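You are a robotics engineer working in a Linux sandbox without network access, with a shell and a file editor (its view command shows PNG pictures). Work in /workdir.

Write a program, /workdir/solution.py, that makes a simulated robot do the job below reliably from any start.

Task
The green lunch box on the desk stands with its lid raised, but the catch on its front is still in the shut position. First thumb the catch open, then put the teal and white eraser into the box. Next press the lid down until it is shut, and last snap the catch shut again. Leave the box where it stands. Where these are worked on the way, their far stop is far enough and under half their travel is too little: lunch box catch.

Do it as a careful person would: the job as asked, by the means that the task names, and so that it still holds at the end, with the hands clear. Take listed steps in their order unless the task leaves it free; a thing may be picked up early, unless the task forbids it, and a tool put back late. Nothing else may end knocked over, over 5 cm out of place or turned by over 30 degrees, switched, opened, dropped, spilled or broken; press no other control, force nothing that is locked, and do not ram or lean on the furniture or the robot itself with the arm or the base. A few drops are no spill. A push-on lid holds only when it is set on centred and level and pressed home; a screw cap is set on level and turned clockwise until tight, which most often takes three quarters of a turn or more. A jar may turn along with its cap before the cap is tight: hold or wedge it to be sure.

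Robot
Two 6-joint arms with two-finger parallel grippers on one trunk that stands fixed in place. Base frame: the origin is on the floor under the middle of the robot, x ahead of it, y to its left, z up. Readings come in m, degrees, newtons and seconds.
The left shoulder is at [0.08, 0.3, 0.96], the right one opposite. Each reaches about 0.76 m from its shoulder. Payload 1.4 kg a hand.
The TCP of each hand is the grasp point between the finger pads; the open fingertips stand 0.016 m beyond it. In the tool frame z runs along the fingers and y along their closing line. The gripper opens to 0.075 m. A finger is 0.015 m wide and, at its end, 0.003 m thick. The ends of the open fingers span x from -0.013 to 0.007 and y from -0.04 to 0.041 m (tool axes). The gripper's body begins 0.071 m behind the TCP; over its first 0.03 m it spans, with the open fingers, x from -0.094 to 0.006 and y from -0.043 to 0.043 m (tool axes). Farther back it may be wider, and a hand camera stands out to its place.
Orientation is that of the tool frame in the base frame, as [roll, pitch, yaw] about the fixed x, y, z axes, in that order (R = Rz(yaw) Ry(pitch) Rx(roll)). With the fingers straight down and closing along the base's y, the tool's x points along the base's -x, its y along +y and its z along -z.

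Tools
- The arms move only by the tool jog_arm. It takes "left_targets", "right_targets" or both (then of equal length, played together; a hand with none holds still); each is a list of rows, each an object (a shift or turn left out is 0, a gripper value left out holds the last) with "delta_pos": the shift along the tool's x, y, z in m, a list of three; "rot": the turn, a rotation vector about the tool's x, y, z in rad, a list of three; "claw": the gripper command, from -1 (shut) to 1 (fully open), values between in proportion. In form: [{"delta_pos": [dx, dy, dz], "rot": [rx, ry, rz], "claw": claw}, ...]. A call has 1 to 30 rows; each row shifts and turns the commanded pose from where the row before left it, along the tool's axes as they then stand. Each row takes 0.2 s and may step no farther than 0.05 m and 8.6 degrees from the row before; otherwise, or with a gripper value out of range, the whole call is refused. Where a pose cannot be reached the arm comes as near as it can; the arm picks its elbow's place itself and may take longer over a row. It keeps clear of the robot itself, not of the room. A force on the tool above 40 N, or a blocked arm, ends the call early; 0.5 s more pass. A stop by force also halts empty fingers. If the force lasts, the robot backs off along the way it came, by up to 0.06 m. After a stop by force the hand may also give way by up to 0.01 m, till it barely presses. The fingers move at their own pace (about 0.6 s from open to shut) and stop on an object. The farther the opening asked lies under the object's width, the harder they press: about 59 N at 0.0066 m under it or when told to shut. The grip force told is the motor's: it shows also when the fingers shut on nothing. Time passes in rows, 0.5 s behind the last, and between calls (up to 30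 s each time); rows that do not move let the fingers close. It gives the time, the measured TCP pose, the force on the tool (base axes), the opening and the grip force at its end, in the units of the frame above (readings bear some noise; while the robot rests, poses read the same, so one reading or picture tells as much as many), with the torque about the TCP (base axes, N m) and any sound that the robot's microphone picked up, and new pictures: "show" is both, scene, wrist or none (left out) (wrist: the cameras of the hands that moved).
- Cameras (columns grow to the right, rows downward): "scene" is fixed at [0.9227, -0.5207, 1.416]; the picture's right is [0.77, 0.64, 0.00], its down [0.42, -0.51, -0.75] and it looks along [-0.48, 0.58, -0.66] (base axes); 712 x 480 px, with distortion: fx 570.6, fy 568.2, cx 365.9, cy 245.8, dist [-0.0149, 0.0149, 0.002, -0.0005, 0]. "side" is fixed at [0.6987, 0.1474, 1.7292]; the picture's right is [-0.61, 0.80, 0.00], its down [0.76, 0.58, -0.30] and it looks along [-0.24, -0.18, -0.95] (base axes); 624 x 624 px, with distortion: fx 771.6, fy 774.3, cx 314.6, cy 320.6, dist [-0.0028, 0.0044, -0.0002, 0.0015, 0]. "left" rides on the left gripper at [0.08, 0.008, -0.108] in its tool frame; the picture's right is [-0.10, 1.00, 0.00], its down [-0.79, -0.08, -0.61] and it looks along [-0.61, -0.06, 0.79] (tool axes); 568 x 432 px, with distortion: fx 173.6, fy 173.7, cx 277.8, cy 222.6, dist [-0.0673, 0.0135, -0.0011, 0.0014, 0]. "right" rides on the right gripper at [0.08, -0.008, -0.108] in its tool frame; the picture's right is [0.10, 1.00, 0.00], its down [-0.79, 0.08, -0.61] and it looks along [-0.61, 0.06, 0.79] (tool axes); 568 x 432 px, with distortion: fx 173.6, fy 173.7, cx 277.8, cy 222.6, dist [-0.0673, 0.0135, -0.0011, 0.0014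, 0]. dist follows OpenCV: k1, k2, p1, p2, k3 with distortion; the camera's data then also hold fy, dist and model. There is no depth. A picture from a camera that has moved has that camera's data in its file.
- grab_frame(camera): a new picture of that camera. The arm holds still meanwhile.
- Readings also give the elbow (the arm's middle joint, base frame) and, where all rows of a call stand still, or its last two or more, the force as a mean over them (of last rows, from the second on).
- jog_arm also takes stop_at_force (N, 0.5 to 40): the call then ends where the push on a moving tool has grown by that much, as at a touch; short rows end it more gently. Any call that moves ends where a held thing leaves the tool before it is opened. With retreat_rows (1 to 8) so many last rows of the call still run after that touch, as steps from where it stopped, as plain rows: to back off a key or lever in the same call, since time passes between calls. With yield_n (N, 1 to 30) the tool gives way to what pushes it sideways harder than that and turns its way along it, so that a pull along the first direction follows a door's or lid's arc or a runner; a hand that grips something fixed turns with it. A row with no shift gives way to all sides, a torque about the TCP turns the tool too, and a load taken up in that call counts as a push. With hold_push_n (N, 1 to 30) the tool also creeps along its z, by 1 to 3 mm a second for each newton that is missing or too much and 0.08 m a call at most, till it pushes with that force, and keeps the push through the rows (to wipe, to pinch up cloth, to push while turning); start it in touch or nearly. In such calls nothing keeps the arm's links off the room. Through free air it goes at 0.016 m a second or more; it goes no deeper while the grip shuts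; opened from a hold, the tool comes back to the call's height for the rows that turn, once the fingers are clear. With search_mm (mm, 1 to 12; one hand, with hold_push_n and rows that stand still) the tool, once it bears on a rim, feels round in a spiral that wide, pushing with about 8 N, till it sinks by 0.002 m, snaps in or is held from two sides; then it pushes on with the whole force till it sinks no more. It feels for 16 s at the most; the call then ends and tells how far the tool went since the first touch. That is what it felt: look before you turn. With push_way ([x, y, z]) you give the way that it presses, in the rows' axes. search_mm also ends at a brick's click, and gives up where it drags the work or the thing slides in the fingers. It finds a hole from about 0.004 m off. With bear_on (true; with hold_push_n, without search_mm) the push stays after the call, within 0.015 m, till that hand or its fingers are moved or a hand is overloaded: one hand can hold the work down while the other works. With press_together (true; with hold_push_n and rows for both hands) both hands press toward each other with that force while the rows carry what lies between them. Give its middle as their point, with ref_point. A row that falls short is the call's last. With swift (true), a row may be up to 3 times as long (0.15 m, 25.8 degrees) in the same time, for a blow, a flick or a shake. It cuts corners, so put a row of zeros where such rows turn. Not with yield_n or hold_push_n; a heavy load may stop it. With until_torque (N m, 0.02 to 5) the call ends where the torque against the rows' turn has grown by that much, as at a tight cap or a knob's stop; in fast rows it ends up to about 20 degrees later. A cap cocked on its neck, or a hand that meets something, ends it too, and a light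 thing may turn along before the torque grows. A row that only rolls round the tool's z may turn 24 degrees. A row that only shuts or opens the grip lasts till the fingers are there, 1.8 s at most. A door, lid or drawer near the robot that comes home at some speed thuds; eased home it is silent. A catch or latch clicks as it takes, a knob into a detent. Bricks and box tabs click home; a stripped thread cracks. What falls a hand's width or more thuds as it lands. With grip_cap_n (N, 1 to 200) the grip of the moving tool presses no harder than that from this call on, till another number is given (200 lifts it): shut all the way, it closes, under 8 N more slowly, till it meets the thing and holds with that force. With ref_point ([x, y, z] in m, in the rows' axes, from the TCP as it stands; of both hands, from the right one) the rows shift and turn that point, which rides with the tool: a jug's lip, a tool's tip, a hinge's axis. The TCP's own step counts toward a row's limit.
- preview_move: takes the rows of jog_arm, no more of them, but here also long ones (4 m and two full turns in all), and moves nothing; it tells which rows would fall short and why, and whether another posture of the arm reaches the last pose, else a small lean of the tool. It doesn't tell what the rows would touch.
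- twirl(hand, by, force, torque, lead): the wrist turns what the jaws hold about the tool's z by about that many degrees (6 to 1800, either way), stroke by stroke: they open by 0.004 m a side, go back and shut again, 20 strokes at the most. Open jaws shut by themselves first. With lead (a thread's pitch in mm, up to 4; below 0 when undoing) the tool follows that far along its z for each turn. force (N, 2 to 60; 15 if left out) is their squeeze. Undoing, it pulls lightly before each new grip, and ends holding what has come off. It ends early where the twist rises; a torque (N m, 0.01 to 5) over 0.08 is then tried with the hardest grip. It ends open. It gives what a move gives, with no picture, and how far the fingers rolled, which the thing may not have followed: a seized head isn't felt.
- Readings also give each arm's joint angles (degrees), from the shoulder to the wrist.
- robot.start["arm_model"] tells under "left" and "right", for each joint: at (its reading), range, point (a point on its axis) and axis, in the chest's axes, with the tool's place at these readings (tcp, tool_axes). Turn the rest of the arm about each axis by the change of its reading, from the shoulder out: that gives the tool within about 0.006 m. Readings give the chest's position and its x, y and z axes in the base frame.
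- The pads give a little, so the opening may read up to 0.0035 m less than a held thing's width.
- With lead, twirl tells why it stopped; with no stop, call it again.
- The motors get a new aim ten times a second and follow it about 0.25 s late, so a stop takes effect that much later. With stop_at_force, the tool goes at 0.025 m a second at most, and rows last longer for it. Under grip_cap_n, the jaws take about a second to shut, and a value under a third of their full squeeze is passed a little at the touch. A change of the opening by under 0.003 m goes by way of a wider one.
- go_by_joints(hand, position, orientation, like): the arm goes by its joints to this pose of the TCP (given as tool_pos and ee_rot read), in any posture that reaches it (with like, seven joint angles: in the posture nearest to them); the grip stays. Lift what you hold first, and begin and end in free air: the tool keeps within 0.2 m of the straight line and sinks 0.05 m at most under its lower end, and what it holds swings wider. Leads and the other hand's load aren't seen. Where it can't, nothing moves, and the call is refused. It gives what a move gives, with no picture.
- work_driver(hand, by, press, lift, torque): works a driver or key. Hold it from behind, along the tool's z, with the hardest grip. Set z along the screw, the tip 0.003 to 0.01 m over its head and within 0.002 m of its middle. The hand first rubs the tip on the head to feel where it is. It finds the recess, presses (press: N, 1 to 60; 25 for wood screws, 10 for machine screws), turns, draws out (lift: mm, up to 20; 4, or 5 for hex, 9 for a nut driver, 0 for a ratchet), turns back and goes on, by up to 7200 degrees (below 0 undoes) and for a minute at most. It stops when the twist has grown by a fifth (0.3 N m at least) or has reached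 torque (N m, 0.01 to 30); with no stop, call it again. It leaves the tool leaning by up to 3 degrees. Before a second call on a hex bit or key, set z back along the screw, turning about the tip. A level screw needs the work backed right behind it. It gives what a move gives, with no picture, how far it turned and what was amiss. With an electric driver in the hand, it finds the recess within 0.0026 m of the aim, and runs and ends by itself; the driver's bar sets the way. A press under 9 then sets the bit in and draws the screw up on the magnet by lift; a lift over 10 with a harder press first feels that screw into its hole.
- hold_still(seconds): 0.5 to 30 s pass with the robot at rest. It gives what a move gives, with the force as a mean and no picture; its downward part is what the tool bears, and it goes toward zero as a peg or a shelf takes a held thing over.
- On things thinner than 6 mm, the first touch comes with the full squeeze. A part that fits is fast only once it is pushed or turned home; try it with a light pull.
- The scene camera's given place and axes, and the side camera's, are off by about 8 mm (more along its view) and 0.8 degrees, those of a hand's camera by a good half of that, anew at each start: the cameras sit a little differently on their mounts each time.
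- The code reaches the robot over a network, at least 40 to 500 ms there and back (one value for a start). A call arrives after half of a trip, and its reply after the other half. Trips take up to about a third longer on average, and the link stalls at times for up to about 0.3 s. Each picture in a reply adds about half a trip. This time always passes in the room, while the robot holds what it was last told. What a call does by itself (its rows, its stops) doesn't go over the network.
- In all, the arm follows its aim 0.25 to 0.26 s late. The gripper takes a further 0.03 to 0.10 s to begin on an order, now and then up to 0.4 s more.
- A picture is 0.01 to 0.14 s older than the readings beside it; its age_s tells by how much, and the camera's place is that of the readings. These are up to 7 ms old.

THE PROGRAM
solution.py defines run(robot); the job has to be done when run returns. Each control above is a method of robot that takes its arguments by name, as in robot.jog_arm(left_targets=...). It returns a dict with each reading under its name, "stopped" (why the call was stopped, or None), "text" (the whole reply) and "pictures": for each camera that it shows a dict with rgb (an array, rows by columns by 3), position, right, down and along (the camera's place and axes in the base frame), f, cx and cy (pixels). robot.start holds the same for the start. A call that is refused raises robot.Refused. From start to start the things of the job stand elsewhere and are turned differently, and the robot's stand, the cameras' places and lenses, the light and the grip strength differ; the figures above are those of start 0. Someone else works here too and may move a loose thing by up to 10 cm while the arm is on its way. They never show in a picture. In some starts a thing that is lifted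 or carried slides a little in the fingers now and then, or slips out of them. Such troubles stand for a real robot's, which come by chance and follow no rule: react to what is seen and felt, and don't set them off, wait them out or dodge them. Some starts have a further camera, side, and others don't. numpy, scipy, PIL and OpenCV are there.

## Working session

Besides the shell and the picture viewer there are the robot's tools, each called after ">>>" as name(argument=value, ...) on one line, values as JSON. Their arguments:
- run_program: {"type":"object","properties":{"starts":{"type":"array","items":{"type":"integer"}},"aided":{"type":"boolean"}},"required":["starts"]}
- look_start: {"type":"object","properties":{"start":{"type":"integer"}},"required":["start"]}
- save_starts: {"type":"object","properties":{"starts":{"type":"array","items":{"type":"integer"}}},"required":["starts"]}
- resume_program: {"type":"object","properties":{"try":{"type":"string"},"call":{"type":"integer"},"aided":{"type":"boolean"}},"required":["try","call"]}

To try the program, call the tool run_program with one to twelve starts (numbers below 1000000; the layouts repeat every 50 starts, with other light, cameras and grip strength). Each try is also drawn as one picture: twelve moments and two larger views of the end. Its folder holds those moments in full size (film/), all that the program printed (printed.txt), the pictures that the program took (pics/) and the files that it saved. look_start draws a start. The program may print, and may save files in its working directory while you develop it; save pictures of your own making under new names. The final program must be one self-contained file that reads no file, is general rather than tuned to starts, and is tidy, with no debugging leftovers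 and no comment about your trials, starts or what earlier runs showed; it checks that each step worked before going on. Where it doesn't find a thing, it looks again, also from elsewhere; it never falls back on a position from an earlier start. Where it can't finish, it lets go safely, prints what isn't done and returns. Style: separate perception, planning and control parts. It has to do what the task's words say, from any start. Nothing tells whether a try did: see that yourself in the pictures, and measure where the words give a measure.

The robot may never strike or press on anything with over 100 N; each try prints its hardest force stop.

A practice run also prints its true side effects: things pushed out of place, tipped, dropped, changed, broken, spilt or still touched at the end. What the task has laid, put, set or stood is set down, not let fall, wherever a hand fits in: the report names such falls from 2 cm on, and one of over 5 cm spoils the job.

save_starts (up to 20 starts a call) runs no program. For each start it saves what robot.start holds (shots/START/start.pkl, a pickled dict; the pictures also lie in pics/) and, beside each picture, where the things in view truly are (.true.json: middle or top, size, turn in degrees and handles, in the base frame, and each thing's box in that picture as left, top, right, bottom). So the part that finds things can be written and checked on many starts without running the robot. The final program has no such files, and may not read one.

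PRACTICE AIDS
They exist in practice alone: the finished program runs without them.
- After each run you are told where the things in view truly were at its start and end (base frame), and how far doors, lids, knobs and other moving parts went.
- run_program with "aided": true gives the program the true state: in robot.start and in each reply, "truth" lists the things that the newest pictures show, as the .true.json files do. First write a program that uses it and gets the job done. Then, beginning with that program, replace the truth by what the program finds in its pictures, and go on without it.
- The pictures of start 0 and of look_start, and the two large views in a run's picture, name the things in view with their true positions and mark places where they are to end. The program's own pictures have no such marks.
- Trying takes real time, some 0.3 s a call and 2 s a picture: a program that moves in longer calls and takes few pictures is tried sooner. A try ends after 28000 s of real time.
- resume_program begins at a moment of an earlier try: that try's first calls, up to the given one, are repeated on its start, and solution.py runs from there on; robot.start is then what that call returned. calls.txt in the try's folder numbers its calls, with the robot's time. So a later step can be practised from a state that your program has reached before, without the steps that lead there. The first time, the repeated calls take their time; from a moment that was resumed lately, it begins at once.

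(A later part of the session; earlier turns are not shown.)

```bash
cd /workdir; cat src/2_perception.py
```

```text
# --------------------------------------------------------------------------------------
# Perception
# --------------------------------------------------------------------------------------

def tint(rgb, colour):
    """How green or teal each pixel is: in grey levels, and relative to its brightness."""
    r, g, b = np.moveaxis(rgb.astype(np.float32), -1, 0)
    if colour == "green":
        strength = g - np.maximum(r, b)
    else:
        strength = g - r - 1.5 * np.maximum(0, np.abs(b - g) - 0.15 * g)
    return strength, strength / (g + 15)


class View:
    """One picture with its lens, its stated pose and the arms' readings."""

    def __init__(self, name, picture, joints, openings):
        self.name, self.joints, self.openings = name, joints, openings
        self.rgb = picture["rgb"]
        axes = np.array([picture["right"], picture["down"], picture["along"]]).T
        self.stated = Pose(picture["position"], squared(axes))
        self.focal = np.array([picture["f"], picture.get("fy", picture["f"])])
        self.centre = np.array([picture["cx"], picture["cy"]])
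        self.distortion = np.array(picture.get("dist", np.zeros(5)), float)
        self.tints = {colour: tint(self.rgb, colour) for colour in ("green", "teal")}
        self.free = np.ones(self.rgb.shape[:2], bool)

    def project(self, camera, points):
        """Pixels of points; those beside or behind the camera land outside the picture."""
        local = camera.into(points)
        depth = np.maximum(local[:, 2], np.hypot(local[:, 0], local[:, 1]) / 3.0 + 1e-6)
        x, y = local[:, 0] / depth, local[:, 1] / depth
        k1, k2, p1, p2, k3 = self.distortion
        r = x * x + y * y
        gain = 1 + r * (k1 + r * (k2 + r * k3))
        bent = np.c_[x * gain + 2 * p1 * x * y + p2 * (r + 2 * x * x),
                     y * gain + 2 * p2 * x * y + p1 * (r + 2 * y * y)]
        return bent * self.focal + self.centre

    def paint(self, camera, solids):
        """Mask of the pixels that convex solids cover."""
        mask = np.zeros(self.free.shape, np.uint8)
        for corners in solids:
            if camera.into(corners)[:, 2].max() > 0.01:
                pixels = np.round(16 * self.project(camera, corners)).astype(np.int32)
                cv2.fillConvexPoly(mask, cv2.convexHull(pixels), 1, shift=4)
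        return mask.view(bool)

    def shows(self, pixels):
        """Which pixels lie in the picture and are not covered by the robot."""
        return map_coordinates(self.free, pixels.T[::-1], order=0)


def cross_sections(image, pixels, normals, offsets):
    at = pixels[:, None] + offsets[None, :, None] * normals[:, None]
    return map_coordinates(image, [at[..., 1], at[..., 0]], order=1, cval=np.nan)


def normals_of(pixels, further):
    along = unit(further - pixels)
    return np.c_[along[:, 1], -along[:, 0]]


def peak_offsets(slope, score, offsets):
    """Sub-pixel place of the slope's peak where each row scores best, and that score."""
    rows, best = np.arange(len(slope)), np.clip(score.argmax(1), 1, len(offsets) - 2)
    a, b, c = slope[rows, best - 1], slope[rows, best], slope[rows, best + 1]
    share = np.clip(0.5 * (a - c) / np.minimum(a - 2 * b + c, -1e-6), -1, 1)
    return offsets[best] + share * (offsets[1] - offsets[0]), score[rows, best]


def robust_step(residuals, x, prior, covariance, free, noise, outlier):
    """One Gauss-Newton step on x[free] under a Gaussian prior: state, covariance, rest."""
    r, spread = residuals(x), np.sqrt(np.diag(covariance))
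    J = np.zeros((len(r), len(x)))
    for k in free:
        J[:, k] = (residuals(x + 0.01 * spread[k] * np.eye(len(x))[k]) - r) / 0.01
    information = np.linalg.inv(covariance / np.outer(spread, spread))
    step = np.zeros(len(x))
    for _ in range(5):
        weight = 1 / (1 + ((r + J @ step) / outlier) ** 2) / noise ** 2
        after = np.linalg.inv(J.T @ (J * weight[:, None]) + information)
        step = -after @ (J.T @ (weight * r) + information @ ((x - prior) / spread))
    return x + step * spread, after * np.outer(spread, spread), r + J @ step


class Outline:
    """Points along the silhouette of a union of convex solids, as a camera sees it."""

    SPACING = 4.0

    def __init__(self, view, camera, solids):
        samples, fences = [], []
        for corners in solids:
            rays = unit(corners - camera.p)
            ahead = unit(rays.mean(0))
            down = unit(np.cross(ahead, camera.R[:, 0]))
            flat = rays @ np.array([np.cross(down, ahead), down, ahead]).T
            flat = flat[:, :2] / np.maximum(flat[:, 2:], 0.02)
            first = cv2.convexHull(flat.astype(np.float32), returnPoints=False).ravel()
            second = np.roll(first, -1)
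            fence = np.cross(rays[first], rays[second])
            length = np.r_[0, np.cumsum(np.linalg.norm(fence, axis=1) * view.focal[0])]
            at = np.arange(self.SPACING / 2, length[-1], self.SPACING)
            k = np.searchsorted(length, at) - 1
            samples.append((first[k], second[k], (at - length[k]) / np.diff(length)[k]))
            fences.append(unit(fence))
        starts = np.cumsum([0] + [len(corners) for corners in solids])
        self.first = np.concatenate([s[0] + n for s, n in zip(samples, starts)])
        self.second = np.concatenate([s[1] + n for s, n in zip(samples, starts)])
        self.share = np.concatenate([s[2] for s in samples])
        owner = np.repeat(np.arange(len(solids)), [len(s[0]) for s in samples])
        points = self.points(solids)
        keep, rays = view.shows(view.project(camera, points)), unit(points - camera.p)
        for k, fence in enumerate(fences):
            keep &= (owner == k) | ((rays @ fence.T).min(1) < -1.0 / view.focal[0])
        self.keep(keep)
        self.count = keep.sum()

    def keep(self, chosen):
        self.first, self.second = self.first[chosen], self.second[chosen]
        self.share = self.share[chosen]

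    def points(self, solids, further=0.0):
        corners, share = np.vstack(solids), self.share[:, None] + further
        return corners[self.first] * (1 - share) + corners[self.second] * share

    def match(self, view, camera, solids, colour, reach):
        """Keep the points that have the colour's edge within reach, and note the edges."""
        pixels = view.project(camera, self.points(solids))
        normals = normals_of(pixels, view.project(camera, self.points(solids, 0.01)))
        offsets = np.arange(-reach - 3, reach + 3.01, 0.5)
        strength, relative = (cross_sections(image, pixels, normals, offsets)
                              for image in view.tints[colour])
        slope = -gaussian_filter1d(np.nan_to_num(strength), 1.5, axis=1, order=1)[:, 6:-6]
        inside, outside, offsets = relative[:, :-12], relative[:, 12:], offsets[6:-6]
        level = 0.1 if colour == "green" else 0.16
        border = (inside > level) & (outside < level) & (inside - outside > 0.1)
        score = border * slope * np.exp(-0.5 * (offsets / reach) ** 2)
        found, score = peak_offsets(slope, score, offsets)
        edges = pixels + found[:, None] * normals
        good = (score > 0.7) & view.shows(edges)
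        self.keep(good)
        self.edges, self.normals = edges[good], normals[good]

    def misses(self, view, camera, solids):
        pixels = view.project(camera, self.points(solids))
        return ((pixels - self.edges) * self.normals).sum(1)


def finger_edge_points(opening, further=0.0):
    points = np.vstack([a + (b - a) * (np.linspace(0.08, 0.92, count)[:, None] + further)
                        for a, b, count in FINGER_EDGES]) + [0, opening / 2, 0]
    return np.vstack([points, points * [1, -1, 1]])


def calibrate_mount(views, stated):
    """A hand camera's pose in its tool frame, from its fingers at several openings."""
    points = [finger_edge_points(view.openings[view.name]) for view in views]
    images = [np.sqrt(view.rgb.astype(np.float32) + 5) for view in views]

    def finger_slopes(k, camera, offsets):
        view = views[k]
        pixels = view.project(camera, points[k])
        further = finger_edge_points(view.openings[view.name], 0.01)
        normals = normals_of(pixels, view.project(camera, further))
        slopes = np.nan_to_num(np.linalg.norm(
            [[gaussian_filter1d(cross_sections(image[..., c], pixels, normals, offsets),
                                1.5, axis=1, order=1) for c in range(3)]
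             for image in images], axis=1))
        background = np.median(np.delete(slopes, k, axis=0), axis=0)
        return pixels, normals, slopes[k], np.maximum(slopes[k] - background, 0)

    offsets = np.arange(-45, 45.01, 0.5)
    grid = np.array(list(itertools.product(np.arange(-0.016, 0.0161, 0.001), repeat=3)))
    score = np.zeros(len(grid))
    for k, view in enumerate(views):
        pixels, normals, _, own = finger_slopes(k, stated, offsets)
        rates = np.array([((view.project(stated.shifted(shift), points[k]) - pixels)
                           * normals).sum(1) / 0.001 for shift in 0.001 * np.eye(3)])
        index = np.clip(np.round(2 * (grid @ rates - offsets[0])), 0, len(offsets) - 1)
        score += (own / (own + 0.15))[np.arange(len(own)), index.astype(int)].mean(1)

    x = np.r_[grid[score.argmax()], 0, 0, 0]
    covariance = np.diag([0.005] * 3 + [0.005] * 3) ** 2
    offsets = np.arange(-5, 5.01, 0.5)
    for _ in range(5):
        marks = []
        for k in range(len(views)):
            pixels, normals, slope, own = finger_slopes(k, stated.nudged(x), offsets)
            found, score = peak_offsets(slope, own * np.exp(-0.5 * (offsets / 2.5) ** 2),
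                                        offsets)
            marks.append((pixels + found[:, None] * normals, normals, score > 0.04))

        def residuals(x):
            return np.concatenate(
                [((view.project(stated.nudged(x), at) - edges) * normals).sum(1)[good]
                 for view, at, (edges, normals, good) in zip(views, points, marks)])

        x = robust_step(residuals, x, np.zeros(6), covariance, range(6), 1.0, 0.7)[0]
    return stated.nudged(x)


class Sighting(NamedTuple):
    """A place where a view shows something like the eraser."""

    score: float
    place: np.ndarray
    yaw: float
    view: View


def sightings_near(sightings, place):
    return [seen for seen in sightings if np.linalg.norm((seen.place - place)[:2]) < 0.04]


def support(sightings):
    return sum(seen.score for seen in sightings)


class World:
    """A joint Gaussian estimate of the box, the eraser and the arms' and cameras' errors."""

    BOX, LID, CATCH, ERASER = [0, 1, 2, 3], 4, 5, [6, 7, 8]
    ERRORS = {"left": list(range(9, 18)), "right": list(range(18, 27)),
              "scene": list(range(27, 33)), "side": list(range(33, 39))}
    ARM_SPREAD = [0.7, 0.7, 0.7, 2.0, 2.0, 2.0, 0.003, 0.003, 0.003]
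    CAMERA_SPREAD = [0.008, 0.008, 0.008, 0.012, 0.012, 0.012]

    def __init__(self, chains):
        self.chains, self.mounts = chains, {}
        self.x = np.zeros(39)
        self.x[2], self.x[self.LID] = DESK_HEIGHT, 75.0
        self.P = np.diag([0.05, 0.05, 0.004, 20, 10, 10, 0.05, 0.05, 20]
                         + 2 * self.ARM_SPREAD + 2 * self.CAMERA_SPREAD) ** 2

    @property
    def lid(self):
        return self.x[self.LID]

    @property
    def catch(self):
        return self.x[self.CATCH]

    @property
    def desk(self):
        return self.x[2]

    @property
    def box_yaw(self):
        return self.x[3]

    def box(self, x=None):
        x = self.x if x is None else x
        return Pose(x[:3], about_z(x[3]))

    def eraser(self, x=None):
        x = self.x if x is None else x
        return Pose([x[6], x[7], x[2]], about_z(x[8]))

    def tool(self, side, q, x=None):
        """Where a tool truly is when its joints read q."""
        error = (self.x if x is None else x)[self.ERRORS[side]]
        return self.chains[side].forward(q + error[:6]).shifted(error[6:])

    def joints_for(self, side, pose):
        """The joint readings at which a tool truly has a pose."""
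        error = self.x[self.ERRORS[side]]
        return self.chains[side].inverse(pose.shifted(-error[6:])) - error[:6]

    def camera(self, view, x=None):
        x = self.x if x is None else x
        if view.name in SIDES:
            return self.tool(view.name, view.joints[view.name], x) @ self.mounts[view.name]
        return view.stated.nudged(x[self.ERRORS[view.name]])

    def in_box(self, points):
        """Whether points lie over the floor of the box."""
        return np.all(np.abs(self.box().into(points)[..., :2]) < (0.062, 0.098), axis=-1)

    def saved(self):
        return self.x.copy(), self.P.copy()

    def restore(self, saved):
        self.x, self.P = saved[0].copy(), saved[1].copy()

    def forget(self, index, spread):
        self.P[index, :] = self.P[:, index] = 0.0
        self.loosen(index, spread)

    def loosen(self, index, spread):
        self.P[index, index] += np.square(spread)

    def arm_moved(self, side, change):
        travel = np.abs(change)
        self.loosen(self.ERRORS[side], np.r_[0.05 + 0.01 * travel,
                                             np.full(3, 2e-4 + 1e-5 * travel.sum())])

    def box_touched(self):
        self.loosen(self.BOX, [0.004, 0.004, 0.0, 2.0])

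    def mask_robot(self, view):
        """Mark the pixels in which an arm may hide the things."""
        parts, rim = [], np.vstack([np.eye(3), -np.eye(3)])
        for side in SIDES:
            tool = self.tool(side, view.joints[side])
            hand = finger_spheres(view.openings[side]) + [PALM, WRIST[1:3]]
            if side != view.name:
                hand += [WRIST, CAMERA_STALK]
                parts += self.chains[side].link_spheres(view.joints[side])
            parts += [placed(tool, spheres) for spheres in hand]
        solids = [(part[:, None, :3] + (part[:, None, 3:] + 0.002) * rim).reshape(-1, 3)
                  for part in parts]
        view.free = ~view.paint(self.camera(view), solids)

    def box_shape(self, x, eye=None):
        box = self.box(x)
        return [box.out(corners) for corners in box_solids(x[self.LID], x[self.CATCH])]

    def sleeve_shape(self, x, eye):
        """The faces of the eraser's teal sleeve that are turned toward an eye."""
        half, top = ERASER_WIDTH / 2, ERASER_HEIGHT
        faces = [cuboid((SLEEVE_FROM, -half, top), (SLEEVE_TO, half, top))]
        across = self.eraser().into(eye)[1]
        if abs(across) > ERASER_WIDTH:
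            y = np.sign(across) * half
            faces.append(cuboid((SLEEVE_FROM, y, 0), (SLEEVE_TO, y, top)))
        return [self.eraser(x).out(face) for face in faces]

    def fit(self, views, shape, colour, free, reaches):
        """Pull the estimate onto the colour's edges; tells if the outlines then fit."""
        prior, covariance = self.x.copy(), self.P
        free = sorted(set(free).union(*(self.ERRORS[view.name] for view in views)))
        eyes = [self.camera(view).p for view in views]
        for reach in reaches:
            outlines = []
            for view, eye in zip(views, eyes):
                camera, solids = self.camera(view), shape(self.x, eye)
                outlines.append(Outline(view, camera, solids))
                outlines[-1].match(view, camera, solids, colour, reach)

            def misses(x):
                return [outline.misses(view, self.camera(view, x), shape(x, eye))
                        for outline, view, eye in zip(outlines, views, eyes)]

            self.x, self.P, _ = robust_step(
                lambda x: np.concatenate(misses(x)), self.x, prior, covariance, free,
                max(1.0, reach / 3), 0.25 * reach)
        hits = np.array([np.sum(np.abs(miss) < 1.5) for miss in misses(self.x)])
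        counts = np.array([outline.count for outline in outlines])
        close = np.array([view.name in SIDES for view in views]) & (counts >= 60)
        return (counts.sum() >= 10 and hits.sum() > 0.45 * counts.sum()
                and np.all(hits[close] > 0.35 * counts[close]))

    def green_cover(self, views):
        """A function of the state that scores how well the box covers the green areas."""
        maps = []
        for view in views:
            camera = self.camera(view)
            area = (np.linalg.norm(camera.p - self.box().p) / view.focal[0]) ** 2
            worth = np.where(view.tints["green"][1] > 0.1, area, -0.7 * area) * view.free
            maps.append((view, camera, worth))
        return lambda x: sum(worth[view.paint(camera, self.box_shape(x))].sum()
                             for view, camera, worth in maps)

    def scan(self, cover, index, values, least_gain=0.0):
        """Set one number of the state to the value that covers best, if that is a gain."""
        trials = np.repeat(self.x[None], len(values), axis=0)
        trials[:, index] = values
        best = max(trials, key=cover)
        if cover(best) > cover(self.x) + least_gain:
            self.x = best

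    def track_box(self, views, catch=False):
        """Update the estimate of a box that is about where it was; tells if it fits.

        A hand camera may show too little of the lid to tell that it has swung, and the
        catch is small and easily hidden, so it is only looked at on request.
        """
        before, overview = self.saved(), any(view.name not in SIDES for view in views)
        self.loosen(self.BOX + [self.LID], [0.001, 0.001, 0.0, 0.3, 8.0 if overview else 1.0])
        loose = self.P
        for view in views:
            self.mask_robot(view)
        if overview:
            self.scan(self.green_cover(views), self.LID, np.linspace(0, LID_TRAVEL, 15), 3e-4)
        free = self.BOX + [self.LID]
        fits = self.fit(views, self.box_shape, "green", free, (25, 18, 12, 8, 5, 3, 3, 2))
        if catch:
            self.scan(self.green_cover(views), self.CATCH, np.linspace(0, CATCH_TRAVEL, 17))
            self.P = loose
            self.loosen(self.CATCH, 10.0)
            fits = self.fit(views, self.box_shape, "green", free + [self.CATCH], (4, 3, 2))
        self.x[self.LID] = np.clip(self.lid, 0, LID_TRAVEL)
        self.x[self.CATCH] = np.clip(self.catch, 0, CATCH_TRAVEL)
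        self.forget(self.CATCH, 1.0)
        if not fits:
            self.restore(before)
        return fits

    def desk_grid(self, height, pitch):
        """Points of the work area on a level above the desk, as rows of a map."""
        x, y = np.meshgrid(np.arange(0.28, 0.82, pitch), np.arange(-0.55, 0.55, pitch),
                           indexing="ij")
        return np.dstack([x, y, np.full(x.shape, self.desk + height)])

    def from_above(self, view, grid, image, outside=0):
        """An image laid out on a level grid of points."""
        pixels = view.project(self.camera(view), grid.reshape(-1, 3)).astype(np.float32)
        return cv2.remap(image.astype(np.float32), pixels.reshape(*grid.shape[:2], 2), None,
                         cv2.INTER_LINEAR, borderValue=float(outside))

    def find_box(self, views):
        """Search the whole work area for the box; tells if it was found."""
        before = self.saved()
        grid, votes = self.desk_grid(0.06, 0.01), 0.0
        for view in views:
            self.mask_robot(view)
            votes += self.from_above(view, grid, view.tints["green"][1] > 0.1)
        votes = cv2.GaussianBlur(votes, (0, 0), 5)
        for _ in range(3):
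            cell = np.unravel_index(votes.argmax(), votes.shape)
            votes[np.linalg.norm(grid - grid[cell], axis=2) < 0.1] = 0
            self.x[[0, 1, 3]] = *grid[cell][:2], 0.0
            cover = self.green_cover(views)
            for size in (0.02, 0.01, 0.005):
                steps = size * np.arange(-4, 5)
                for index, scale in ((0, 1), (1, 1), (3, 500), (0, 1), (1, 1)):
                    self.scan(cover, index, self.x[index] + scale * steps)
                self.scan(cover, self.LID, np.linspace(0, LID_TRAVEL, 15))
            self.loosen(self.BOX, [0.02, 0.02, 0.0, 10.0])
            if self.track_box(views, catch=True):
                return True
            self.restore(before)
        return False

    def open_to_view(self, view, grid):
        """Which points of a low grid neither the robot nor the box hides from a view."""
        self.mask_robot(view)
        camera, (body, *upper) = self.camera(view), self.box_shape(self.x)
        mouth = body[body[:, 2] > self.desk + RIM - 0.001]

        def covered(solids):
            return self.from_above(view, grid, view.paint(camera, solids)) > 0.5

        hidden = covered(upper) | np.where(self.in_box(grid), ~covered([mouth]), covered([body]))
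        hidden = cv2.dilate(np.uint8(hidden), np.ones((5, 5), np.uint8)) > 0
        return (self.from_above(view, grid, view.free) > 0.5) & ~hidden

    def eraser_sightings(self, view):
        """The places where a view shows a teal sleeve with a white end."""
        pitch = 0.002
        grid = self.desk_grid(0.8 * ERASER_HEIGHT, pitch)
        teal, light = np.clip(view.tints["teal"][1], -0.15, 0.35), np.log(view.rgb.min(2) + 20.0)
        teal, light = (self.from_above(view, grid, image, np.median(image))
                       for image in (teal, light))
        _, patches, stats, _ = cv2.connectedComponentsWithStats(np.uint8(teal > 0.18))
        too_large = (patches > 0) & (stats[patches, cv2.CC_STAT_AREA] * pitch ** 2 > 0.003)
        free = self.open_to_view(view, grid)
        teal[too_large | ~free] = 0

        def mean(image, region):
            return cv2.filter2D(image, -1, (region / region.sum()).astype(np.float32))

        span = pitch * np.arange(-24, 25)
        patch = np.dstack(np.meshgrid(span, span, indexing="ij"))
        best, best_yaw = np.zeros(free.shape), np.zeros(free.shape)
        for yaw in range(0, 360, 15):
            along, across = np.moveaxis(patch @ about_z(yaw)[:2, :2], -1, 0)
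            beyond = np.maximum(np.abs(along) - ERASER_LENGTH / 2,
                                np.abs(across) - ERASER_WIDTH / 2)
            sleeve = (beyond < 0) & (along < SLEEVE_TO)
            end = (beyond < -0.002) & (along > SLEEVE_TO + 0.002)
            around = (beyond > 0.004) & (beyond < 0.014)
            colour = mean(teal, sleeve) - np.maximum(mean(teal, around), mean(teal, end))
            white = mean(light, end) - 0.5 * (mean(light, sleeve) + mean(light, around))
            score = free * np.maximum(colour, 0) * np.clip(0.3 + 2 * white, 0, 1.5)
            best_yaw[score > best] = yaw
            best = np.maximum(best, score)
        sightings = []
        while best.max() > 0.1 and len(sightings) < 3:
            cell = np.unravel_index(best.argmax(), best.shape)
            sightings.append(Sighting(best[cell], grid[cell], best_yaw[cell], view))
            best[np.linalg.norm(grid - grid[cell], axis=2) < 0.05] = 0
        return sightings

    def track_eraser(self, view, place):
        """Look for the eraser close to a place; tells if it is there."""
        return self.adopt(sightings_near(self.eraser_sightings(view), place))

    def find_eraser(self, views):
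        """Search the whole work area for the eraser; tells if it was found."""
        sightings = [sighting for view in views for sighting in self.eraser_sightings(view)]
        groups = [sightings_near(sightings, sighting.place) for sighting in sightings]
        group = max(groups, key=support, default=[])
        return support(group) > 0.3 and self.adopt(group)

    def adopt(self, sightings):
        """Take the eraser's place from sightings that are plain or fit the sleeve's edges."""
        before, sightings = self.saved(), sorted(sightings, key=lambda seen: -seen.score)

        def place(sighting):
            self.x[self.ERASER] = *sighting.place[:2], sighting.yaw
            self.forget(self.ERASER, [0.01, 0.01, 15.0])

        for sighting in sightings:
            place(sighting)
            if self.fit([sighting.view], self.sleeve_shape, "teal", self.ERASER, (8, 5, 4, 3, 2)):
                return True
            self.restore(before)
        plain = support(sightings) > 0.25
        if plain:
            place(sightings[0])
        return plain
```

```bash
cd /workdir; cat src/3_planning.py
```

```text
# --------------------------------------------------------------------------------------
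# Planning
# --------------------------------------------------------------------------------------

def wall_distance(points, low, high, inset):
    """Distance to the thin, round-cornered wall of the box or the lid."""
    corner = np.abs(points[:, :2]) - (0.044, 0.080)
    outward = (np.linalg.norm(np.maximum(corner, 0), axis=1)
               + np.minimum(corner.max(1), 0) - 0.025)
    share = np.clip((points[:, 2] - low) / (high - low), 0, 1)
    across = np.abs(outward + inset[0] + share * (inset[1] - inset[0])) - 0.0015
    beyond = np.maximum(low - points[:, 2], points[:, 2] - high)
    return np.hypot(np.maximum(across, 0), np.maximum(beyond, 0))


def block_distance(points, low, high):
    return np.linalg.norm(points - np.clip(points, low, high), axis=1)


def separation(first, second):
    """Least room between two sets of spheres."""
    return (cdist(first[:, :3], second[:, :3]) - first[:, 3:] - second[:, 3]).min()


def resting(point, R, opening=0.0):
    """The pose with axes R whose lower fingertip rests on a level face at a point."""
    height = 0.001 + 0.005 * abs(R[2, 0]) + (0.002 + opening / 2) * abs(R[2, 1])
    return Pose.putting(TIP, point + height * UP, R)


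def outward_sign(side):
    return 1 if side == "left" else -1


def other_side(side):
    return SIDES[side == "left"]


class Stop:
    """A tool pose to be passed, with the state of the hand and the lid at that moment.

    The first `touching` metres of the fingers are meant to meet the box.
    """

    def __init__(self, pose=None, opening=0.0, touching=0.0, lid=None, load=np.zeros((0, 4))):
        self.pose, self.opening, self.touching = pose, opening, touching
        self.lid, self.load = lid, load


class Plan:
    """Named stops of one arm in the frame of a thing, and what they cost."""

    def __init__(self, side, cost, grip=None, **stops):
        self.side, self.cost, self.grip, self.stops = side, cost, grip, stops
        self.joints = None

    def __getitem__(self, name):
        return self.stops[name].pose


class Grip(NamedTuple):
    """How a hand holds the eraser: its tilt when that lies level, and across which side."""

    side: str
    tilt: float
    lengthwise: bool

    def load(self):
        """Spheres of the eraser in the tool frame once the fingers have squared it."""
        level = aim(0, self.tilt)
        half = 0.022 * level[1 if self.lengthwise else 0]
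        middle = TIP + 0.002 * level[2]
        return np.c_[np.linspace(middle - half, middle + half, 5), np.full(5, 0.012)]

    def release_opening(self):
        return FULL_OPENING if self.lengthwise else ERASER_WIDTH + 0.016


class Planner:
    """Chooses postures and routes that the arms reach and that keep them clear."""

    HOOK = millimetres(-70.5, 0, 59.4)
    LID_RIM = millimetres(-69.7, 0, 45.2)
    LID_BACK = millimetres((-75.3, 0, 52.2), (-66.8, 0, 68.2), (-59.1, 0, 73.8))
    SEARCH_PLACES = millimetres((0, 0, 0), (-30, 190, 0), (90, 200, 0), (-30, 330, 0),
                                (-140, 60, 0), (-140, -60, 0), (-30, -190, 0))
    TIPPING_GAP = 0.05
    CARRY_HEIGHT = 0.062
    LEAST_SPARE = np.array([6, 6, 22, 6, 15, 6])
    EASY_SPARE = np.array([20, 20, 50, 20, 35, 20])

    def __init__(self, world):
        self.world = world

    def arm_spheres(self, side, q, stop):
        hand = np.vstack(finger_spheres(stop.opening) + [HAND_BODY, stop.load])
        return np.vstack([placed(self.world.tool(side, q), hand)]
                         + self.world.chains[side].link_spheres(q))

    def beam_clearance(self, side, q):
        """Room to the zone round the robot's beam that it will not let a hand enter.

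        The robot goes by its own readings there, so this room is surer and counts double.
        """
        hand = self.world.chains[side].forward(q).out(HAND_BODY[:, :3])
        return 2 * (block_distance(hand, *BEAM_ZONE).min() - 0.002)

    def clearance(self, side, q, stop, other=None):
        """Least room between an arm and the desk, the box, the beam and the other arm."""
        world = self.world
        spheres, tool = self.arm_spheres(side, q, stop), world.tool(side, q)
        behind_tip = np.maximum(TIP[2] - tool.into(spheres[:, :3])[:, 2], 0)
        local, radii = world.box().into(spheres[:, :3]), spheres[:, 3]
        in_lid = lid_pose(world.lid if stop.lid is None else stop.lid).into(local)
        in_catch = catch_pose(world.catch).into(local)
        box = np.min([wall_distance(local, 0.0, RIM, (0.0085, 0.0015)),
                      wall_distance(in_lid, 0.045, LID_TOP, (0.0015, 0.005)),
                      block_distance(in_lid, (-0.062, -0.096, 0.071), (0.06, 0.096, LID_TOP)),
                      block_distance(in_lid, LID_PARTS[1][0], LID_PARTS[1][-1]),
                      block_distance(in_catch, CATCH_PARTS[0][0], CATCH_PARTS[0][-1]),
                      block_distance(in_catch, CATCH_PARTS[1][0], CATCH_PARTS[1][-1])], axis=0)
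        room = min((box - radii)[behind_tip >= stop.touching].min(),
                   (local[:, 2] - radii)[behind_tip > 0.05].min(), self.beam_clearance(side, q))
        return room if other is None else min(room, separation(spheres, other) - 0.01)

    def rate(self, plan, frame):
        """Solve a plan's stops and add to its cost for strain and for tight places."""
        stops, plan.joints, spare = list(plan.stops.values()), [], np.inf
        for stop in stops:
            plan.joints.append(self.world.joints_for(plan.side, frame @ stop.pose))
            spare = np.minimum(spare, self.world.chains[plan.side].spare(plan.joints[-1]))
            if np.any(spare < self.LEAST_SPARE):
                return False
        checks = list(zip(plan.joints, stops))[::-1]
        for a, b, first, second in zip(plan.joints, plan.joints[1:], stops, stops[1:]):
            count = 1 + int(np.linalg.norm(second.pose.p - first.pose.p) / 0.022)
            stop = max(first, second, key=lambda stop: stop.touching)
            checks += [(a + (b - a) * k / count, stop) for k in range(1, count)]
        room = np.inf
        for q, stop in checks:
            room = min(room, self.clearance(plan.side, q, stop))
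            if room < 0.002:
                return False
        plan.cost += np.sum((np.maximum(self.EASY_SPARE - spare, 0) / 15) ** 2)
        plan.cost += (max(0.016 - room, 0) / 0.006) ** 2
        return True

    def best(self, plans, frame, count=1):
        """The cheapest feasible plans."""
        chosen = []
        for plan in sorted(plans, key=lambda plan: plan.cost):
            if len(chosen) >= count and plan.cost >= chosen[-1].cost:
                break
            if self.rate(plan, frame):
                chosen = sorted(chosen + [plan], key=lambda plan: plan.cost)[:count]
        return chosen

    def best_pair(self, holds, works):
        """The cheapest plans to hold and to work that keep out of each other's way."""
        box, working = self.world.box(), {}
        for side in SIDES:
            working[side] = [
                (plan, np.vstack([self.arm_spheres(side, q, Stop()) for q in plan.joints[::2]]))
                for plan in self.best(works(side), box, count=20)]
        least, chosen = np.inf, None
        for hold in sorted(itertools.chain(*map(holds, SIDES)), key=lambda plan: plan.cost):
            partners = working[other_side(hold.side)]
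            if partners and hold.cost + partners[0][0].cost < least and self.rate(hold, box):
                spheres = self.arm_spheres(hold.side, hold.joints[-1], Stop())
                for work, swept in partners:
                    if hold.cost + work.cost >= least:
                        break
                    room = separation(spheres, swept)
                    cost = hold.cost + work.cost + (max(0.035 - room, 0) / 0.01) ** 2
                    if room > 0.01 and cost < least:
                        least, chosen = cost, (hold, work)
        if chosen is None:
            raise GiveUp("the two hands cannot both reach the box")
        return chosen

    def bearing(self, side, point):
        """The heading, in the box frame, along which an arm reaches a point of that frame."""
        world = self.world
        return world.chains[side].azimuth(world.box().out(point)) - world.box_yaw

    def presses(self, side, places, height):
        """Ways to bear down with the shut fingertips on a level face of the box."""
        sign, on_lid = outward_sign(side), height > RIM
        for x, y in places:
            point = np.array([x, sign * y, height])
            bearing = self.bearing(side, point)
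            for swing, tilt, roll in itertools.product((-15, 0, 15, 30), range(20, 61, 10),
                                                       (0, -45, 45, -90, 90)):
                R = aim(bearing - sign * swing, tilt, roll)
                press, lid = resting(point, R), 0.0 if on_lid else None
                rise = (max(RIM - height, 0) + 0.03) * UP - 0.025 * R[:, 2]
                cost = (swing / 25) ** 2 + (tilt / 40) ** 2 + (roll / 120) ** 2 + (y / 0.08) ** 2
                yield Plan(side, cost, above=Stop(press.shifted(rise), lid=lid),
                           near=Stop(press.shifted(0.015 * UP), lid=lid),
                           press=Stop(press, touching=0.035 * on_lid, lid=lid))

    def floor_holds(self, side):
        places = itertools.product((-0.025, -0.01, 0.01), (0.025, 0.045, 0.065))
        return self.presses(side, places, FLOOR)

    def lid_holds(self, side):
        return self.presses(side, itertools.product((-0.035, -0.015), (0.03, 0.06)), LID_TOP)

    def catch_openings(self, side):
        """Ways to hook the shut fingers behind the catch and lay it over."""
        plate = catch_pose(CATCH_TRAVEL).out(millimetres(-76, 0, 51))
        for heading, tilt in itertools.product(range(-40, 41, 10), range(15, 61, 5)):
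            R = aim(heading, tilt)
            hook = Pose.putting(millimetres(6, 0, 2), self.HOOK, R)
            flat = Pose.putting(TIP, plate, R)
            cost = (heading / 18) ** 2 + ((tilt - 20) / 25) ** 2
            yield Plan(side, cost,
                       above=Stop(hook.shifted(millimetres(0, 0, 45))),
                       behind=Stop(hook.shifted(millimetres(7, 0, 4)), touching=0.04),
                       hook=Stop(hook, touching=0.04),
                       over=Stop(flat.shifted(millimetres(0, 0, 16)), touching=0.06),
                       flat=Stop(flat, touching=0.06))

    def catch_closings(self, side):
        """Ways to wedge the shut fingers under the catch, raise it and push it home."""
        path = dict(before=(-130, 26), low=(-118, 11), under=(-95, 11), rising=(-96, 30),
                    upright=(-91, 43), home=(-80, 50))
        for heading, tilt, roll in itertools.product(range(-30, 31, 10), range(35, 61, 5),
                                                     (-90, 90)):
            R = aim(heading, tilt, roll)
            cost = (heading / 15) ** 2 + ((tilt - 52) / 12) ** 2
            yield Plan(side, cost, **{
                name: Stop(Pose.putting(TIP, millimetres(x, 0, z), R), touching=0.05, lid=0.0)
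                for name, (x, z) in path.items()})

    def behind_lid(self, R, angle, corner, gap):
        """The pose whose upper finger passes by a gap over a corner of the lid's front."""
        along, upper = R[:, 2], R[:, 1] * np.sign(R[2, 1])
        point = lid_pose(angle).out(self.LID_BACK[corner])
        return Pose.putting(TIP, point + 0.017 * along + (gap - self.TIPPING_GAP / 2) * upper, R)

    def under_lid(self, R, angle, depth):
        """The pose whose lower finger carries the lid's rim, so far behind its tip."""
        along, upper = R[:, 2], R[:, 1] * np.sign(R[2, 1])
        rim = lid_pose(angle).out(self.LID_RIM)
        return Pose.putting(TIP, rim + depth * along + FULL_OPENING / 2 * upper, R)

    def lid_closings(self, side, bite):
        """Ways to straddle the lid's edge, tip it forward and lower it on one finger."""
        start, gap = self.world.lid, self.TIPPING_GAP
        for heading, first, last, roll in itertools.product(
                range(-20, 21, 10), range(30, 81, 5), (50, 58, 66), (-90, 90)):
            def axes(angle):
                return aim(heading, np.interp(angle, (10, start), (last, first)), roll)

            R = axes(start)
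            corner = np.argmax(lid_pose(start).out(self.LID_BACK) @ (R[:, 1] * np.sign(R[2, 1])))
            around = self.behind_lid(R, start, corner, 0.012)
            stops = dict(before=Stop(around.shifted(-0.07 * R[:, 2]), gap),
                         around=Stop(around, gap))
            for angle in np.arange(start, 52, -7):
                pose = self.behind_lid(axes(angle), angle, corner, -bite)
                stops[f"tip {angle:.0f}"] = Stop(pose, gap, 0.085, angle)
            for angle, depth in ((40, 35), (30, 28), (20, 22), (12, 16), (6, 11)):
                pose = self.under_lid(axes(angle), angle, depth / 1000)
                stops[f"lower {angle}"] = Stop(pose, FULL_OPENING, 0.085, angle)
            stops["out"] = Stop(pose.shifted(millimetres(-25, 0, 5)), FULL_OPENING, 0.085, 0.0)
            cost = (heading / 10) ** 2 + ((first - 40) / 15) ** 2 + ((last - 56) / 12) ** 2
            yield Plan(side, cost, **stops)

    def grasps(self, eraser):
        """Ways to take the eraser across its width or its length, in its own frame."""
        yaw = np.degrees(np.arctan2(eraser.R[1, 0], eraser.R[0, 0]))
        for side, swing, tilt in itertools.product(SIDES, range(-70, 71, 5), range(0, 71, 5)):
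            heading = self.world.chains[side].azimuth(eraser.p) - yaw + swing
            skew = abs((heading + 90) % 180 - 90)
            lengthwise = skew > 45
            skew = 90 - skew if lengthwise else skew
            if skew <= (8 if lengthwise else 40):
                opening = FULL_OPENING if lengthwise else 0.045 + 0.0005 * skew
                past_middle = 0.004 * np.sin(np.radians(tilt)) * about_z(heading)[:, 0]
                pose = resting(past_middle, aim(heading, tilt))
                cost = ((skew / 12) ** 2 + (swing / 40) ** 2 + ((tilt - 20) / 25) ** 2
                        + 3 * lengthwise)
                yield Plan(side, cost, Grip(side, tilt, lengthwise),
                           above=Stop(pose.shifted(self.CARRY_HEIGHT * UP), opening),
                           down=Stop(pose, opening))

    def puts(self, grip, places, leans):
        """Ways to set the held eraser down at places of the box frame."""
        load, opening = grip.load(), grip.release_opening()
        for point, cost in places:
            bearing = self.bearing(grip.side, point)
            for swing, (pitch, roll) in itertools.product((-30, -15, 0, 15, 30), leans):
                R = aim(bearing + swing, grip.tilt + pitch, roll)
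                pose = resting(point + 0.0004 * abs(pitch) * UP, R, opening)
                awkward = (swing / 40) ** 2 + (pitch / 8) ** 2 + (roll / 12) ** 2
                yield Plan(grip.side, cost + awkward, grip,
                           above=Stop(pose.shifted(self.CARRY_HEIGHT * UP), opening, load=load),
                           down=Stop(pose, opening, load=load))

    def put_in_box(self, grip):
        """The best way to set the held eraser on the floor of the box, or None."""
        places = [(np.array([x, y, FLOOR]), (x / 0.04) ** 2 + (y / 0.1) ** 2)
                  for x in (-0.02, 0.0, 0.018) for y in (-0.04, -0.02, 0.0, 0.02, 0.04, 0.055)]
        leans = [(pitch, 0) for pitch in (-20, -10, 0, 5, 10, 20)]
        return next(iter(self.best(self.puts(grip, places, leans), self.world.box())), None)

    def transfer(self, eraser, put_in_box):
        """The cheapest grasp that has a put to follow, with their cost, or None."""
        least, chosen = np.inf, None
        for grasp in sorted(self.grasps(eraser), key=lambda plan: plan.cost):
            if grasp.cost < least and self.rate(grasp, eraser) and grasp.cost < least:
                put = put_in_box(grasp.grip)
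                if put and grasp.cost + put.cost < least:
                    least, chosen = grasp.cost + put.cost, grasp
        return chosen and (least, chosen)

    def put_on_desk(self, grip, put_in_box):
        """The best way to leave the eraser beside the box for a better grasp, or None."""
        box, options = self.world.box(), []
        places = [(box.into(box.p + (x, outward_sign(grip.side) * y, 0)), 0.0)
                  for x in (-0.025, 0.0) for y in (0.18, 0.22)]
        for put in self.best(self.puts(grip, places, [(0, 0)]), box, count=20):
            tool = box @ put["down"]
            yaw = np.degrees(np.arctan2(tool.R[1, 1], tool.R[0, 1])) + 90 * (not grip.lengthwise)
            lying = Pose([*tool.out(TIP)[:2], self.world.desk], about_z(yaw))
            onward = self.transfer(lying, put_in_box)
            if onward:
                put.cost += onward[0]
                options.append(put)
        return min(options, key=lambda put: put.cost, default=None)

    def grasp(self, put_in_box):
        """The best grasp of the eraser, if need be one for setting it down on the way."""
        eraser = self.world.eraser()
        direct = self.transfer(eraser, put_in_box)
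        if direct:
            return direct[1]
        for grasp in self.best(self.grasps(eraser), eraser, count=4):
            if self.put_on_desk(grasp.grip, put_in_box):
                return grasp
        raise GiveUp("the eraser is out of reach")

    def detours(self, side, start, goal):
        """Lists of poses that an arm may go by, the least roundabout first."""
        world = self.world
        first, last = world.tool(side, start), world.tool(side, goal)
        middle = Pose((first.p + last.p) / 2, world.tool(side, (start + goal) / 2).R)
        ways = np.array([UP, -world.box().R[:, 0], [0, outward_sign(side), 0]])
        amounts = itertools.product((0, 0.02, 0.045, 0.08, 0.14), (0, 0.05, 0.1),
                                    (0, 0.07, 0.16, 0.24))
        for shift in sorted(np.array(list(amounts)) @ ways, key=np.linalg.norm):
            ends = [first.shifted(shift), last.shifted(shift)]
            for detour in ([middle.shifted(shift)], ends[:1], ends[1:], ends):
                yield detour, np.linalg.norm(shift)

    def route(self, side, start, goal, stop, other):
        """Joint waypoints from start to goal that keep clear, by a detour if need be."""
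        world, direct = self.world, [] if len(stop.load) else [([], 0.0)]
        wanted = min(0.013 if len(stop.load) else 0.025,
                     *(self.clearance(side, q, stop, other) - 0.002 for q in (start, goal)))
        lowest = min(world.tool(side, q).p[2] for q in (start, goal)) - 0.01
        best_room, best_path = min(wanted - 0.005, 0.0), None
        for detour, size in itertools.chain(direct, self.detours(side, start, goal)):
            path = [start] + [world.joints_for(side, pose) for pose in detour] + [goal]
            if any(np.any(world.chains[side].spare(q) < self.LEAST_SPARE) for q in path[1:-1]):
                continue
            room = np.inf
            for q in np.vstack([np.linspace(a, b, 2 + int(np.abs(b - a).max() / 2.5))
                                for a, b in zip(path, path[1:])]):
                room = min(room, self.clearance(side, q, stop, other),
                           wanted + world.tool(side, q).p[2] - lowest)
                if room <= best_room:
                    break
            if room > best_room:
                best_room, best_path = room, path[1:]
            if best_path and best_room >= wanted - 2 * size * abs(wanted):
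                break
        if best_path is None:
            raise GiveUp(f"the {side} arm finds no clear route")
        return best_path

    def standoff(self, side, stop, other):
        """The joint angles a little short of a stop, where the arm's error does no harm."""
        box = self.world.box()
        options = [self.world.joints_for(side, box @ stop.pose.shifted(millimetres(x, 0, z)))
                   for x, z in ((-12, 12), (-6, 14), (0, 17))]
        return max(options, key=lambda q: min(self.clearance(side, q, stop, other), 0.02))

    def way_out(self, side, q, stop, other):
        """The end of a straight move that takes a hand away from whatever is near it."""
        world, tool = self.world, self.world.tool(side, q)
        back = -world.box().R[:, 0]

        def room(shift):
            path = [world.joints_for(side, tool.shifted(share * shift))
                    for share in np.linspace(0.15, 1, 7)]
            if world.chains[side].spare(path[-1]).min() < 3:
                return -np.inf
            rooms = [self.clearance(side, q, stop, other) for q in path]
            return min(rooms) + 0.2 * min(rooms[-1], 0.03)

        shifts = [0.065 * UP, 0.065 * UP + 0.02 * back, -0.08 * tool.R[:, 2],
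                  0.04 * UP + 0.05 * back, 0.01 * UP + 0.06 * back, 0.01 * UP + 0.035 * back]
        return tool.shifted(max(shifts, key=room))

    def rest(self, side, height=0.17, inward=5):
        """The joint angles at which an arm waits, clear of the work."""
        sign = outward_sign(side)
        pose = Pose([0.33, sign * 0.36, self.world.desk + height], aim(-sign * inward, 10))
        return self.world.joints_for(side, pose)

    def lookout(self, point):
        """A pose of either hand from which its camera sees a point of the desk, or None."""
        plans = []
        for side, swing, tilt, beyond, height in itertools.product(
                SIDES, (0, -25, 25), (10, 20, 30, 40), (0.0, -0.04, -0.08), (0.1, 0.15)):
            heading = self.world.chains[side].azimuth(point) + swing
            tip = point + height * UP + beyond * about_z(heading)[:, 0]
            cost = (swing / 25) ** 2 + (tilt / 25) ** 2 + (beyond / 0.06) ** 2 + 10 * height
            pose = Pose.putting(TIP, tip, aim(heading, tilt))
            plans.append(Plan(side, cost, look=Stop(pose, FULL_OPENING)))
        return next(iter(self.best(plans, Pose(np.zeros(3), np.eye(3)))), None)
```

```bash
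cd /workdir; cat src/4_control.py
```

```text
# --------------------------------------------------------------------------------------
# Control
# --------------------------------------------------------------------------------------

class Retry(Exception):
    """This attempt at a step has failed; the step may be begun again."""


class Rig:
    """The link to the robot: makes its calls and keeps the latest readings."""

    def __init__(self, robot):
        self.robot, self.reading, self.sounds = robot, robot.start, ""
        self.cameras = [name for name in ("scene", "side") if name in robot.start["pictures"]]
        self.world = World({side: Chain(robot.start, side) for side in SIDES})
        self.joints = {side: chain.read_joints(robot.start)
                       for side, chain in self.world.chains.items()}
        self.arms = {side: Arm(self, side) for side in SIDES}

    def call(self, name, **arguments):
        reply = getattr(self.robot, name)(**arguments)
        if "left_tool_pos" in reply:
            self.reading = reply
            for side, chain in self.world.chains.items():
                q = chain.read_joints(reply)
                if np.abs(q - self.joints[side]).max() > 0.1:
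                    self.world.arm_moved(side, q - self.joints[side])
                self.joints[side] = q
        self.sounds += str(reply.get("heard", ""))
        return reply

    def view(self, name, reply=None):
        reply = reply or self.call("grab_frame", camera=name)
        openings = {side: arm.opening for side, arm in self.arms.items()}
        return View(name, reply["pictures"][name], dict(self.joints), openings)

    def calibrate(self):
        """Find how the hand cameras sit, by watching the fingers open and shut."""
        views = {side: [] for side in SIDES}
        for claw in (0.9, 0.35, -0.2, -0.75):
            rows = [dict(claw=claw)] * 3
            reply = self.call("jog_arm", left_targets=rows, right_targets=rows, show="wrist")
            for side in SIDES:
                self.arms[side].claw = claw
                views[side].append(self.view(side, reply))
        for side, chain in self.world.chains.items():
            stated = chain.read_tool(self.reading).inverse() @ views[side][-1].stated
            self.world.mounts[side] = calibrate_mount(views[side], stated)


class Arm:
    """Moves one soft arm to true poses, leading its command by friction and by force."""

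    STIFFNESS = np.array([80.0, 80.0, 80.0, 10.0, 10.0, 10.0])
    FRICTION_LAG = np.array([0.18, 0.62, 0.4, 0.33, 0.28, 0.22])
    MOST_BIAS = 0.7
    BRISK, SLOW, GENTLE = 0.03, 0.01, 0.005

    def __init__(self, rig, side):
        self.rig, self.world, self.side = rig, rig.world, side
        self.chain = rig.world.chains[side]
        self.command, self.claw = rig.joints[side], 1.0
        self.bias, self.lag, self.heading = np.zeros(6), self.FRICTION_LAG, np.zeros(6)
        self.pressing = self.adrift = False

    @property
    def q(self):
        return self.rig.joints[self.side]

    @property
    def opening(self):
        return self.rig.reading[self.side + "_opening"]

    @property
    def tool(self):
        return self.world.tool(self.side, self.q)

    @property
    def tip(self):
        return self.tool.out(TIP)

    def rows(self, start, goal, step):
        """Jog rows along a straight line in joint space, none longer than step."""
        for count in itertools.count(1):
            poses = [self.chain.forward(q) for q in np.linspace(start, goal, count + 1)]
            moves = [a.inverse() @ b for a, b in zip(poses, poses[1:])]
            if all(np.linalg.norm(move.p) <= step
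                   and np.linalg.norm(turn_vector(move.R)) <= min(0.13, 6 * step)
                   for move in moves):
                return [dict(delta_pos=move.p.tolist(), rot=turn_vector(move.R).tolist(),
                             claw=self.claw) for move in moves]

    def send(self, commands, step, **options):
        """Play joint commands; a stop or a row out of reach ends the attempt."""
        rows = []
        for command in commands:
            command = np.clip(command, self.chain.limits[:, 0] + 2, self.chain.limits[:, 1] - 2)
            rows += self.rows(self.command, command, step)
            self.command = command
        for first in range(0, len(rows), 30):
            reply = self.rig.call("jog_arm", **{self.side + "_targets": rows[first:first + 30]},
                                  **options)
            if reply["stopped"] or "out of reach" in reply["text"]:
                self.command, self.adrift = self.q, True
                raise Retry(reply["stopped"] or f"the {self.side} arm fell short of its way")

    def reseat(self):
        """After a stop the commanded pose is unsure; in free air, set it anew."""
        if self.adrift:
            pose = self.chain.forward(self.q)
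            angles = Rotation.from_matrix(pose.R).as_euler("xyz", degrees=True)
            self.rig.call("go_by_joints", hand=self.side, position=pose.p.tolist(),
                          orientation=angles.tolist(),
                          like=list(self.rig.reading[self.side + "_joint angles"]))
            self.command, self.bias, self.adrift = self.chain.inverse(pose), np.zeros(6), False

    def follow(self, path, step):
        """Go through joint readings; gives what the joints fall short of the last.

        Each leg first takes up the friction, so that all joints set off together.
        """
        commands, q, lead = [], self.q, None
        for goal in path:
            heading = np.sign(goal - q) * (np.abs(goal - q) > 0.08)
            if lead is None or np.any(heading != self.heading):
                self.heading, lead = heading, self.bias + heading * self.lag
                commands.append(q + lead)
            commands.append(goal + lead)
            q = goal
        self.send(commands, step)
        return q - self.q

    def learn(self, shortfall, share=1.0):
        """Lead later commands by what a move in free air fell short."""
        shortfall = share * np.clip(shortfall, -1, 1)
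        self.bias = np.clip(self.bias + 0.7 * shortfall, -self.MOST_BIAS, self.MOST_BIAS)
        self.lag = np.clip(self.lag + 0.3 * shortfall * self.heading,
                           0.3 * self.FRICTION_LAG, 1.6 * self.FRICTION_LAG)

    def fly(self, path):
        """Go briskly through free air."""
        self.bias = self.bias / 2
        self.learn(self.follow(path, self.BRISK), 0.5)

    def move(self, poses, step=SLOW):
        """Go through true poses along straight lines; gives the joints' shortfall."""
        path, start = [], self.tool
        for pose in poses:
            count = 1 + int(start.gap(pose)[0] / 0.025)
            path += [self.world.joints_for(self.side, start.toward(pose, (k + 1) / count))
                     for k in range(count)]
            start = pose
        return self.follow(path, step)

    def settle(self, pose, tolerance=0.0015, step=SLOW):
        """Move to a true pose in free air and take out what friction leaves of the way."""
        for _ in range(4):
            if np.linalg.norm(pose.out(TIP) - self.tip) < tolerance:
                break
            self.learn(self.move([pose], step))

    def press(self, pose, force, step=SLOW):
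        """Lean on what the fingertips meet at a true pose, with a force in base axes."""
        q = self.world.joints_for(self.side, pose)
        lead = np.degrees(self.chain.tip_levers(q) @ force / self.STIFFNESS)
        self.send([q + self.bias + lead], step)

    def ease(self):
        """Take away the push while the hand stays where it is."""
        self.pressing = False
        self.send([self.q + self.bias], self.SLOW)

    def set_opening(self, opening):
        """Ask for an opening, which the fingers take on during the next move."""
        self.claw = float(np.clip(2 * opening / FULL_OPENING - 1, -1, 1))

    def grip(self, opening, force=200):
        self.set_opening(opening)
        rows = [dict(claw=self.claw)] * 4
        self.rig.call("jog_arm", **{self.side + "_targets": rows}, grip_cap_n=force)
```

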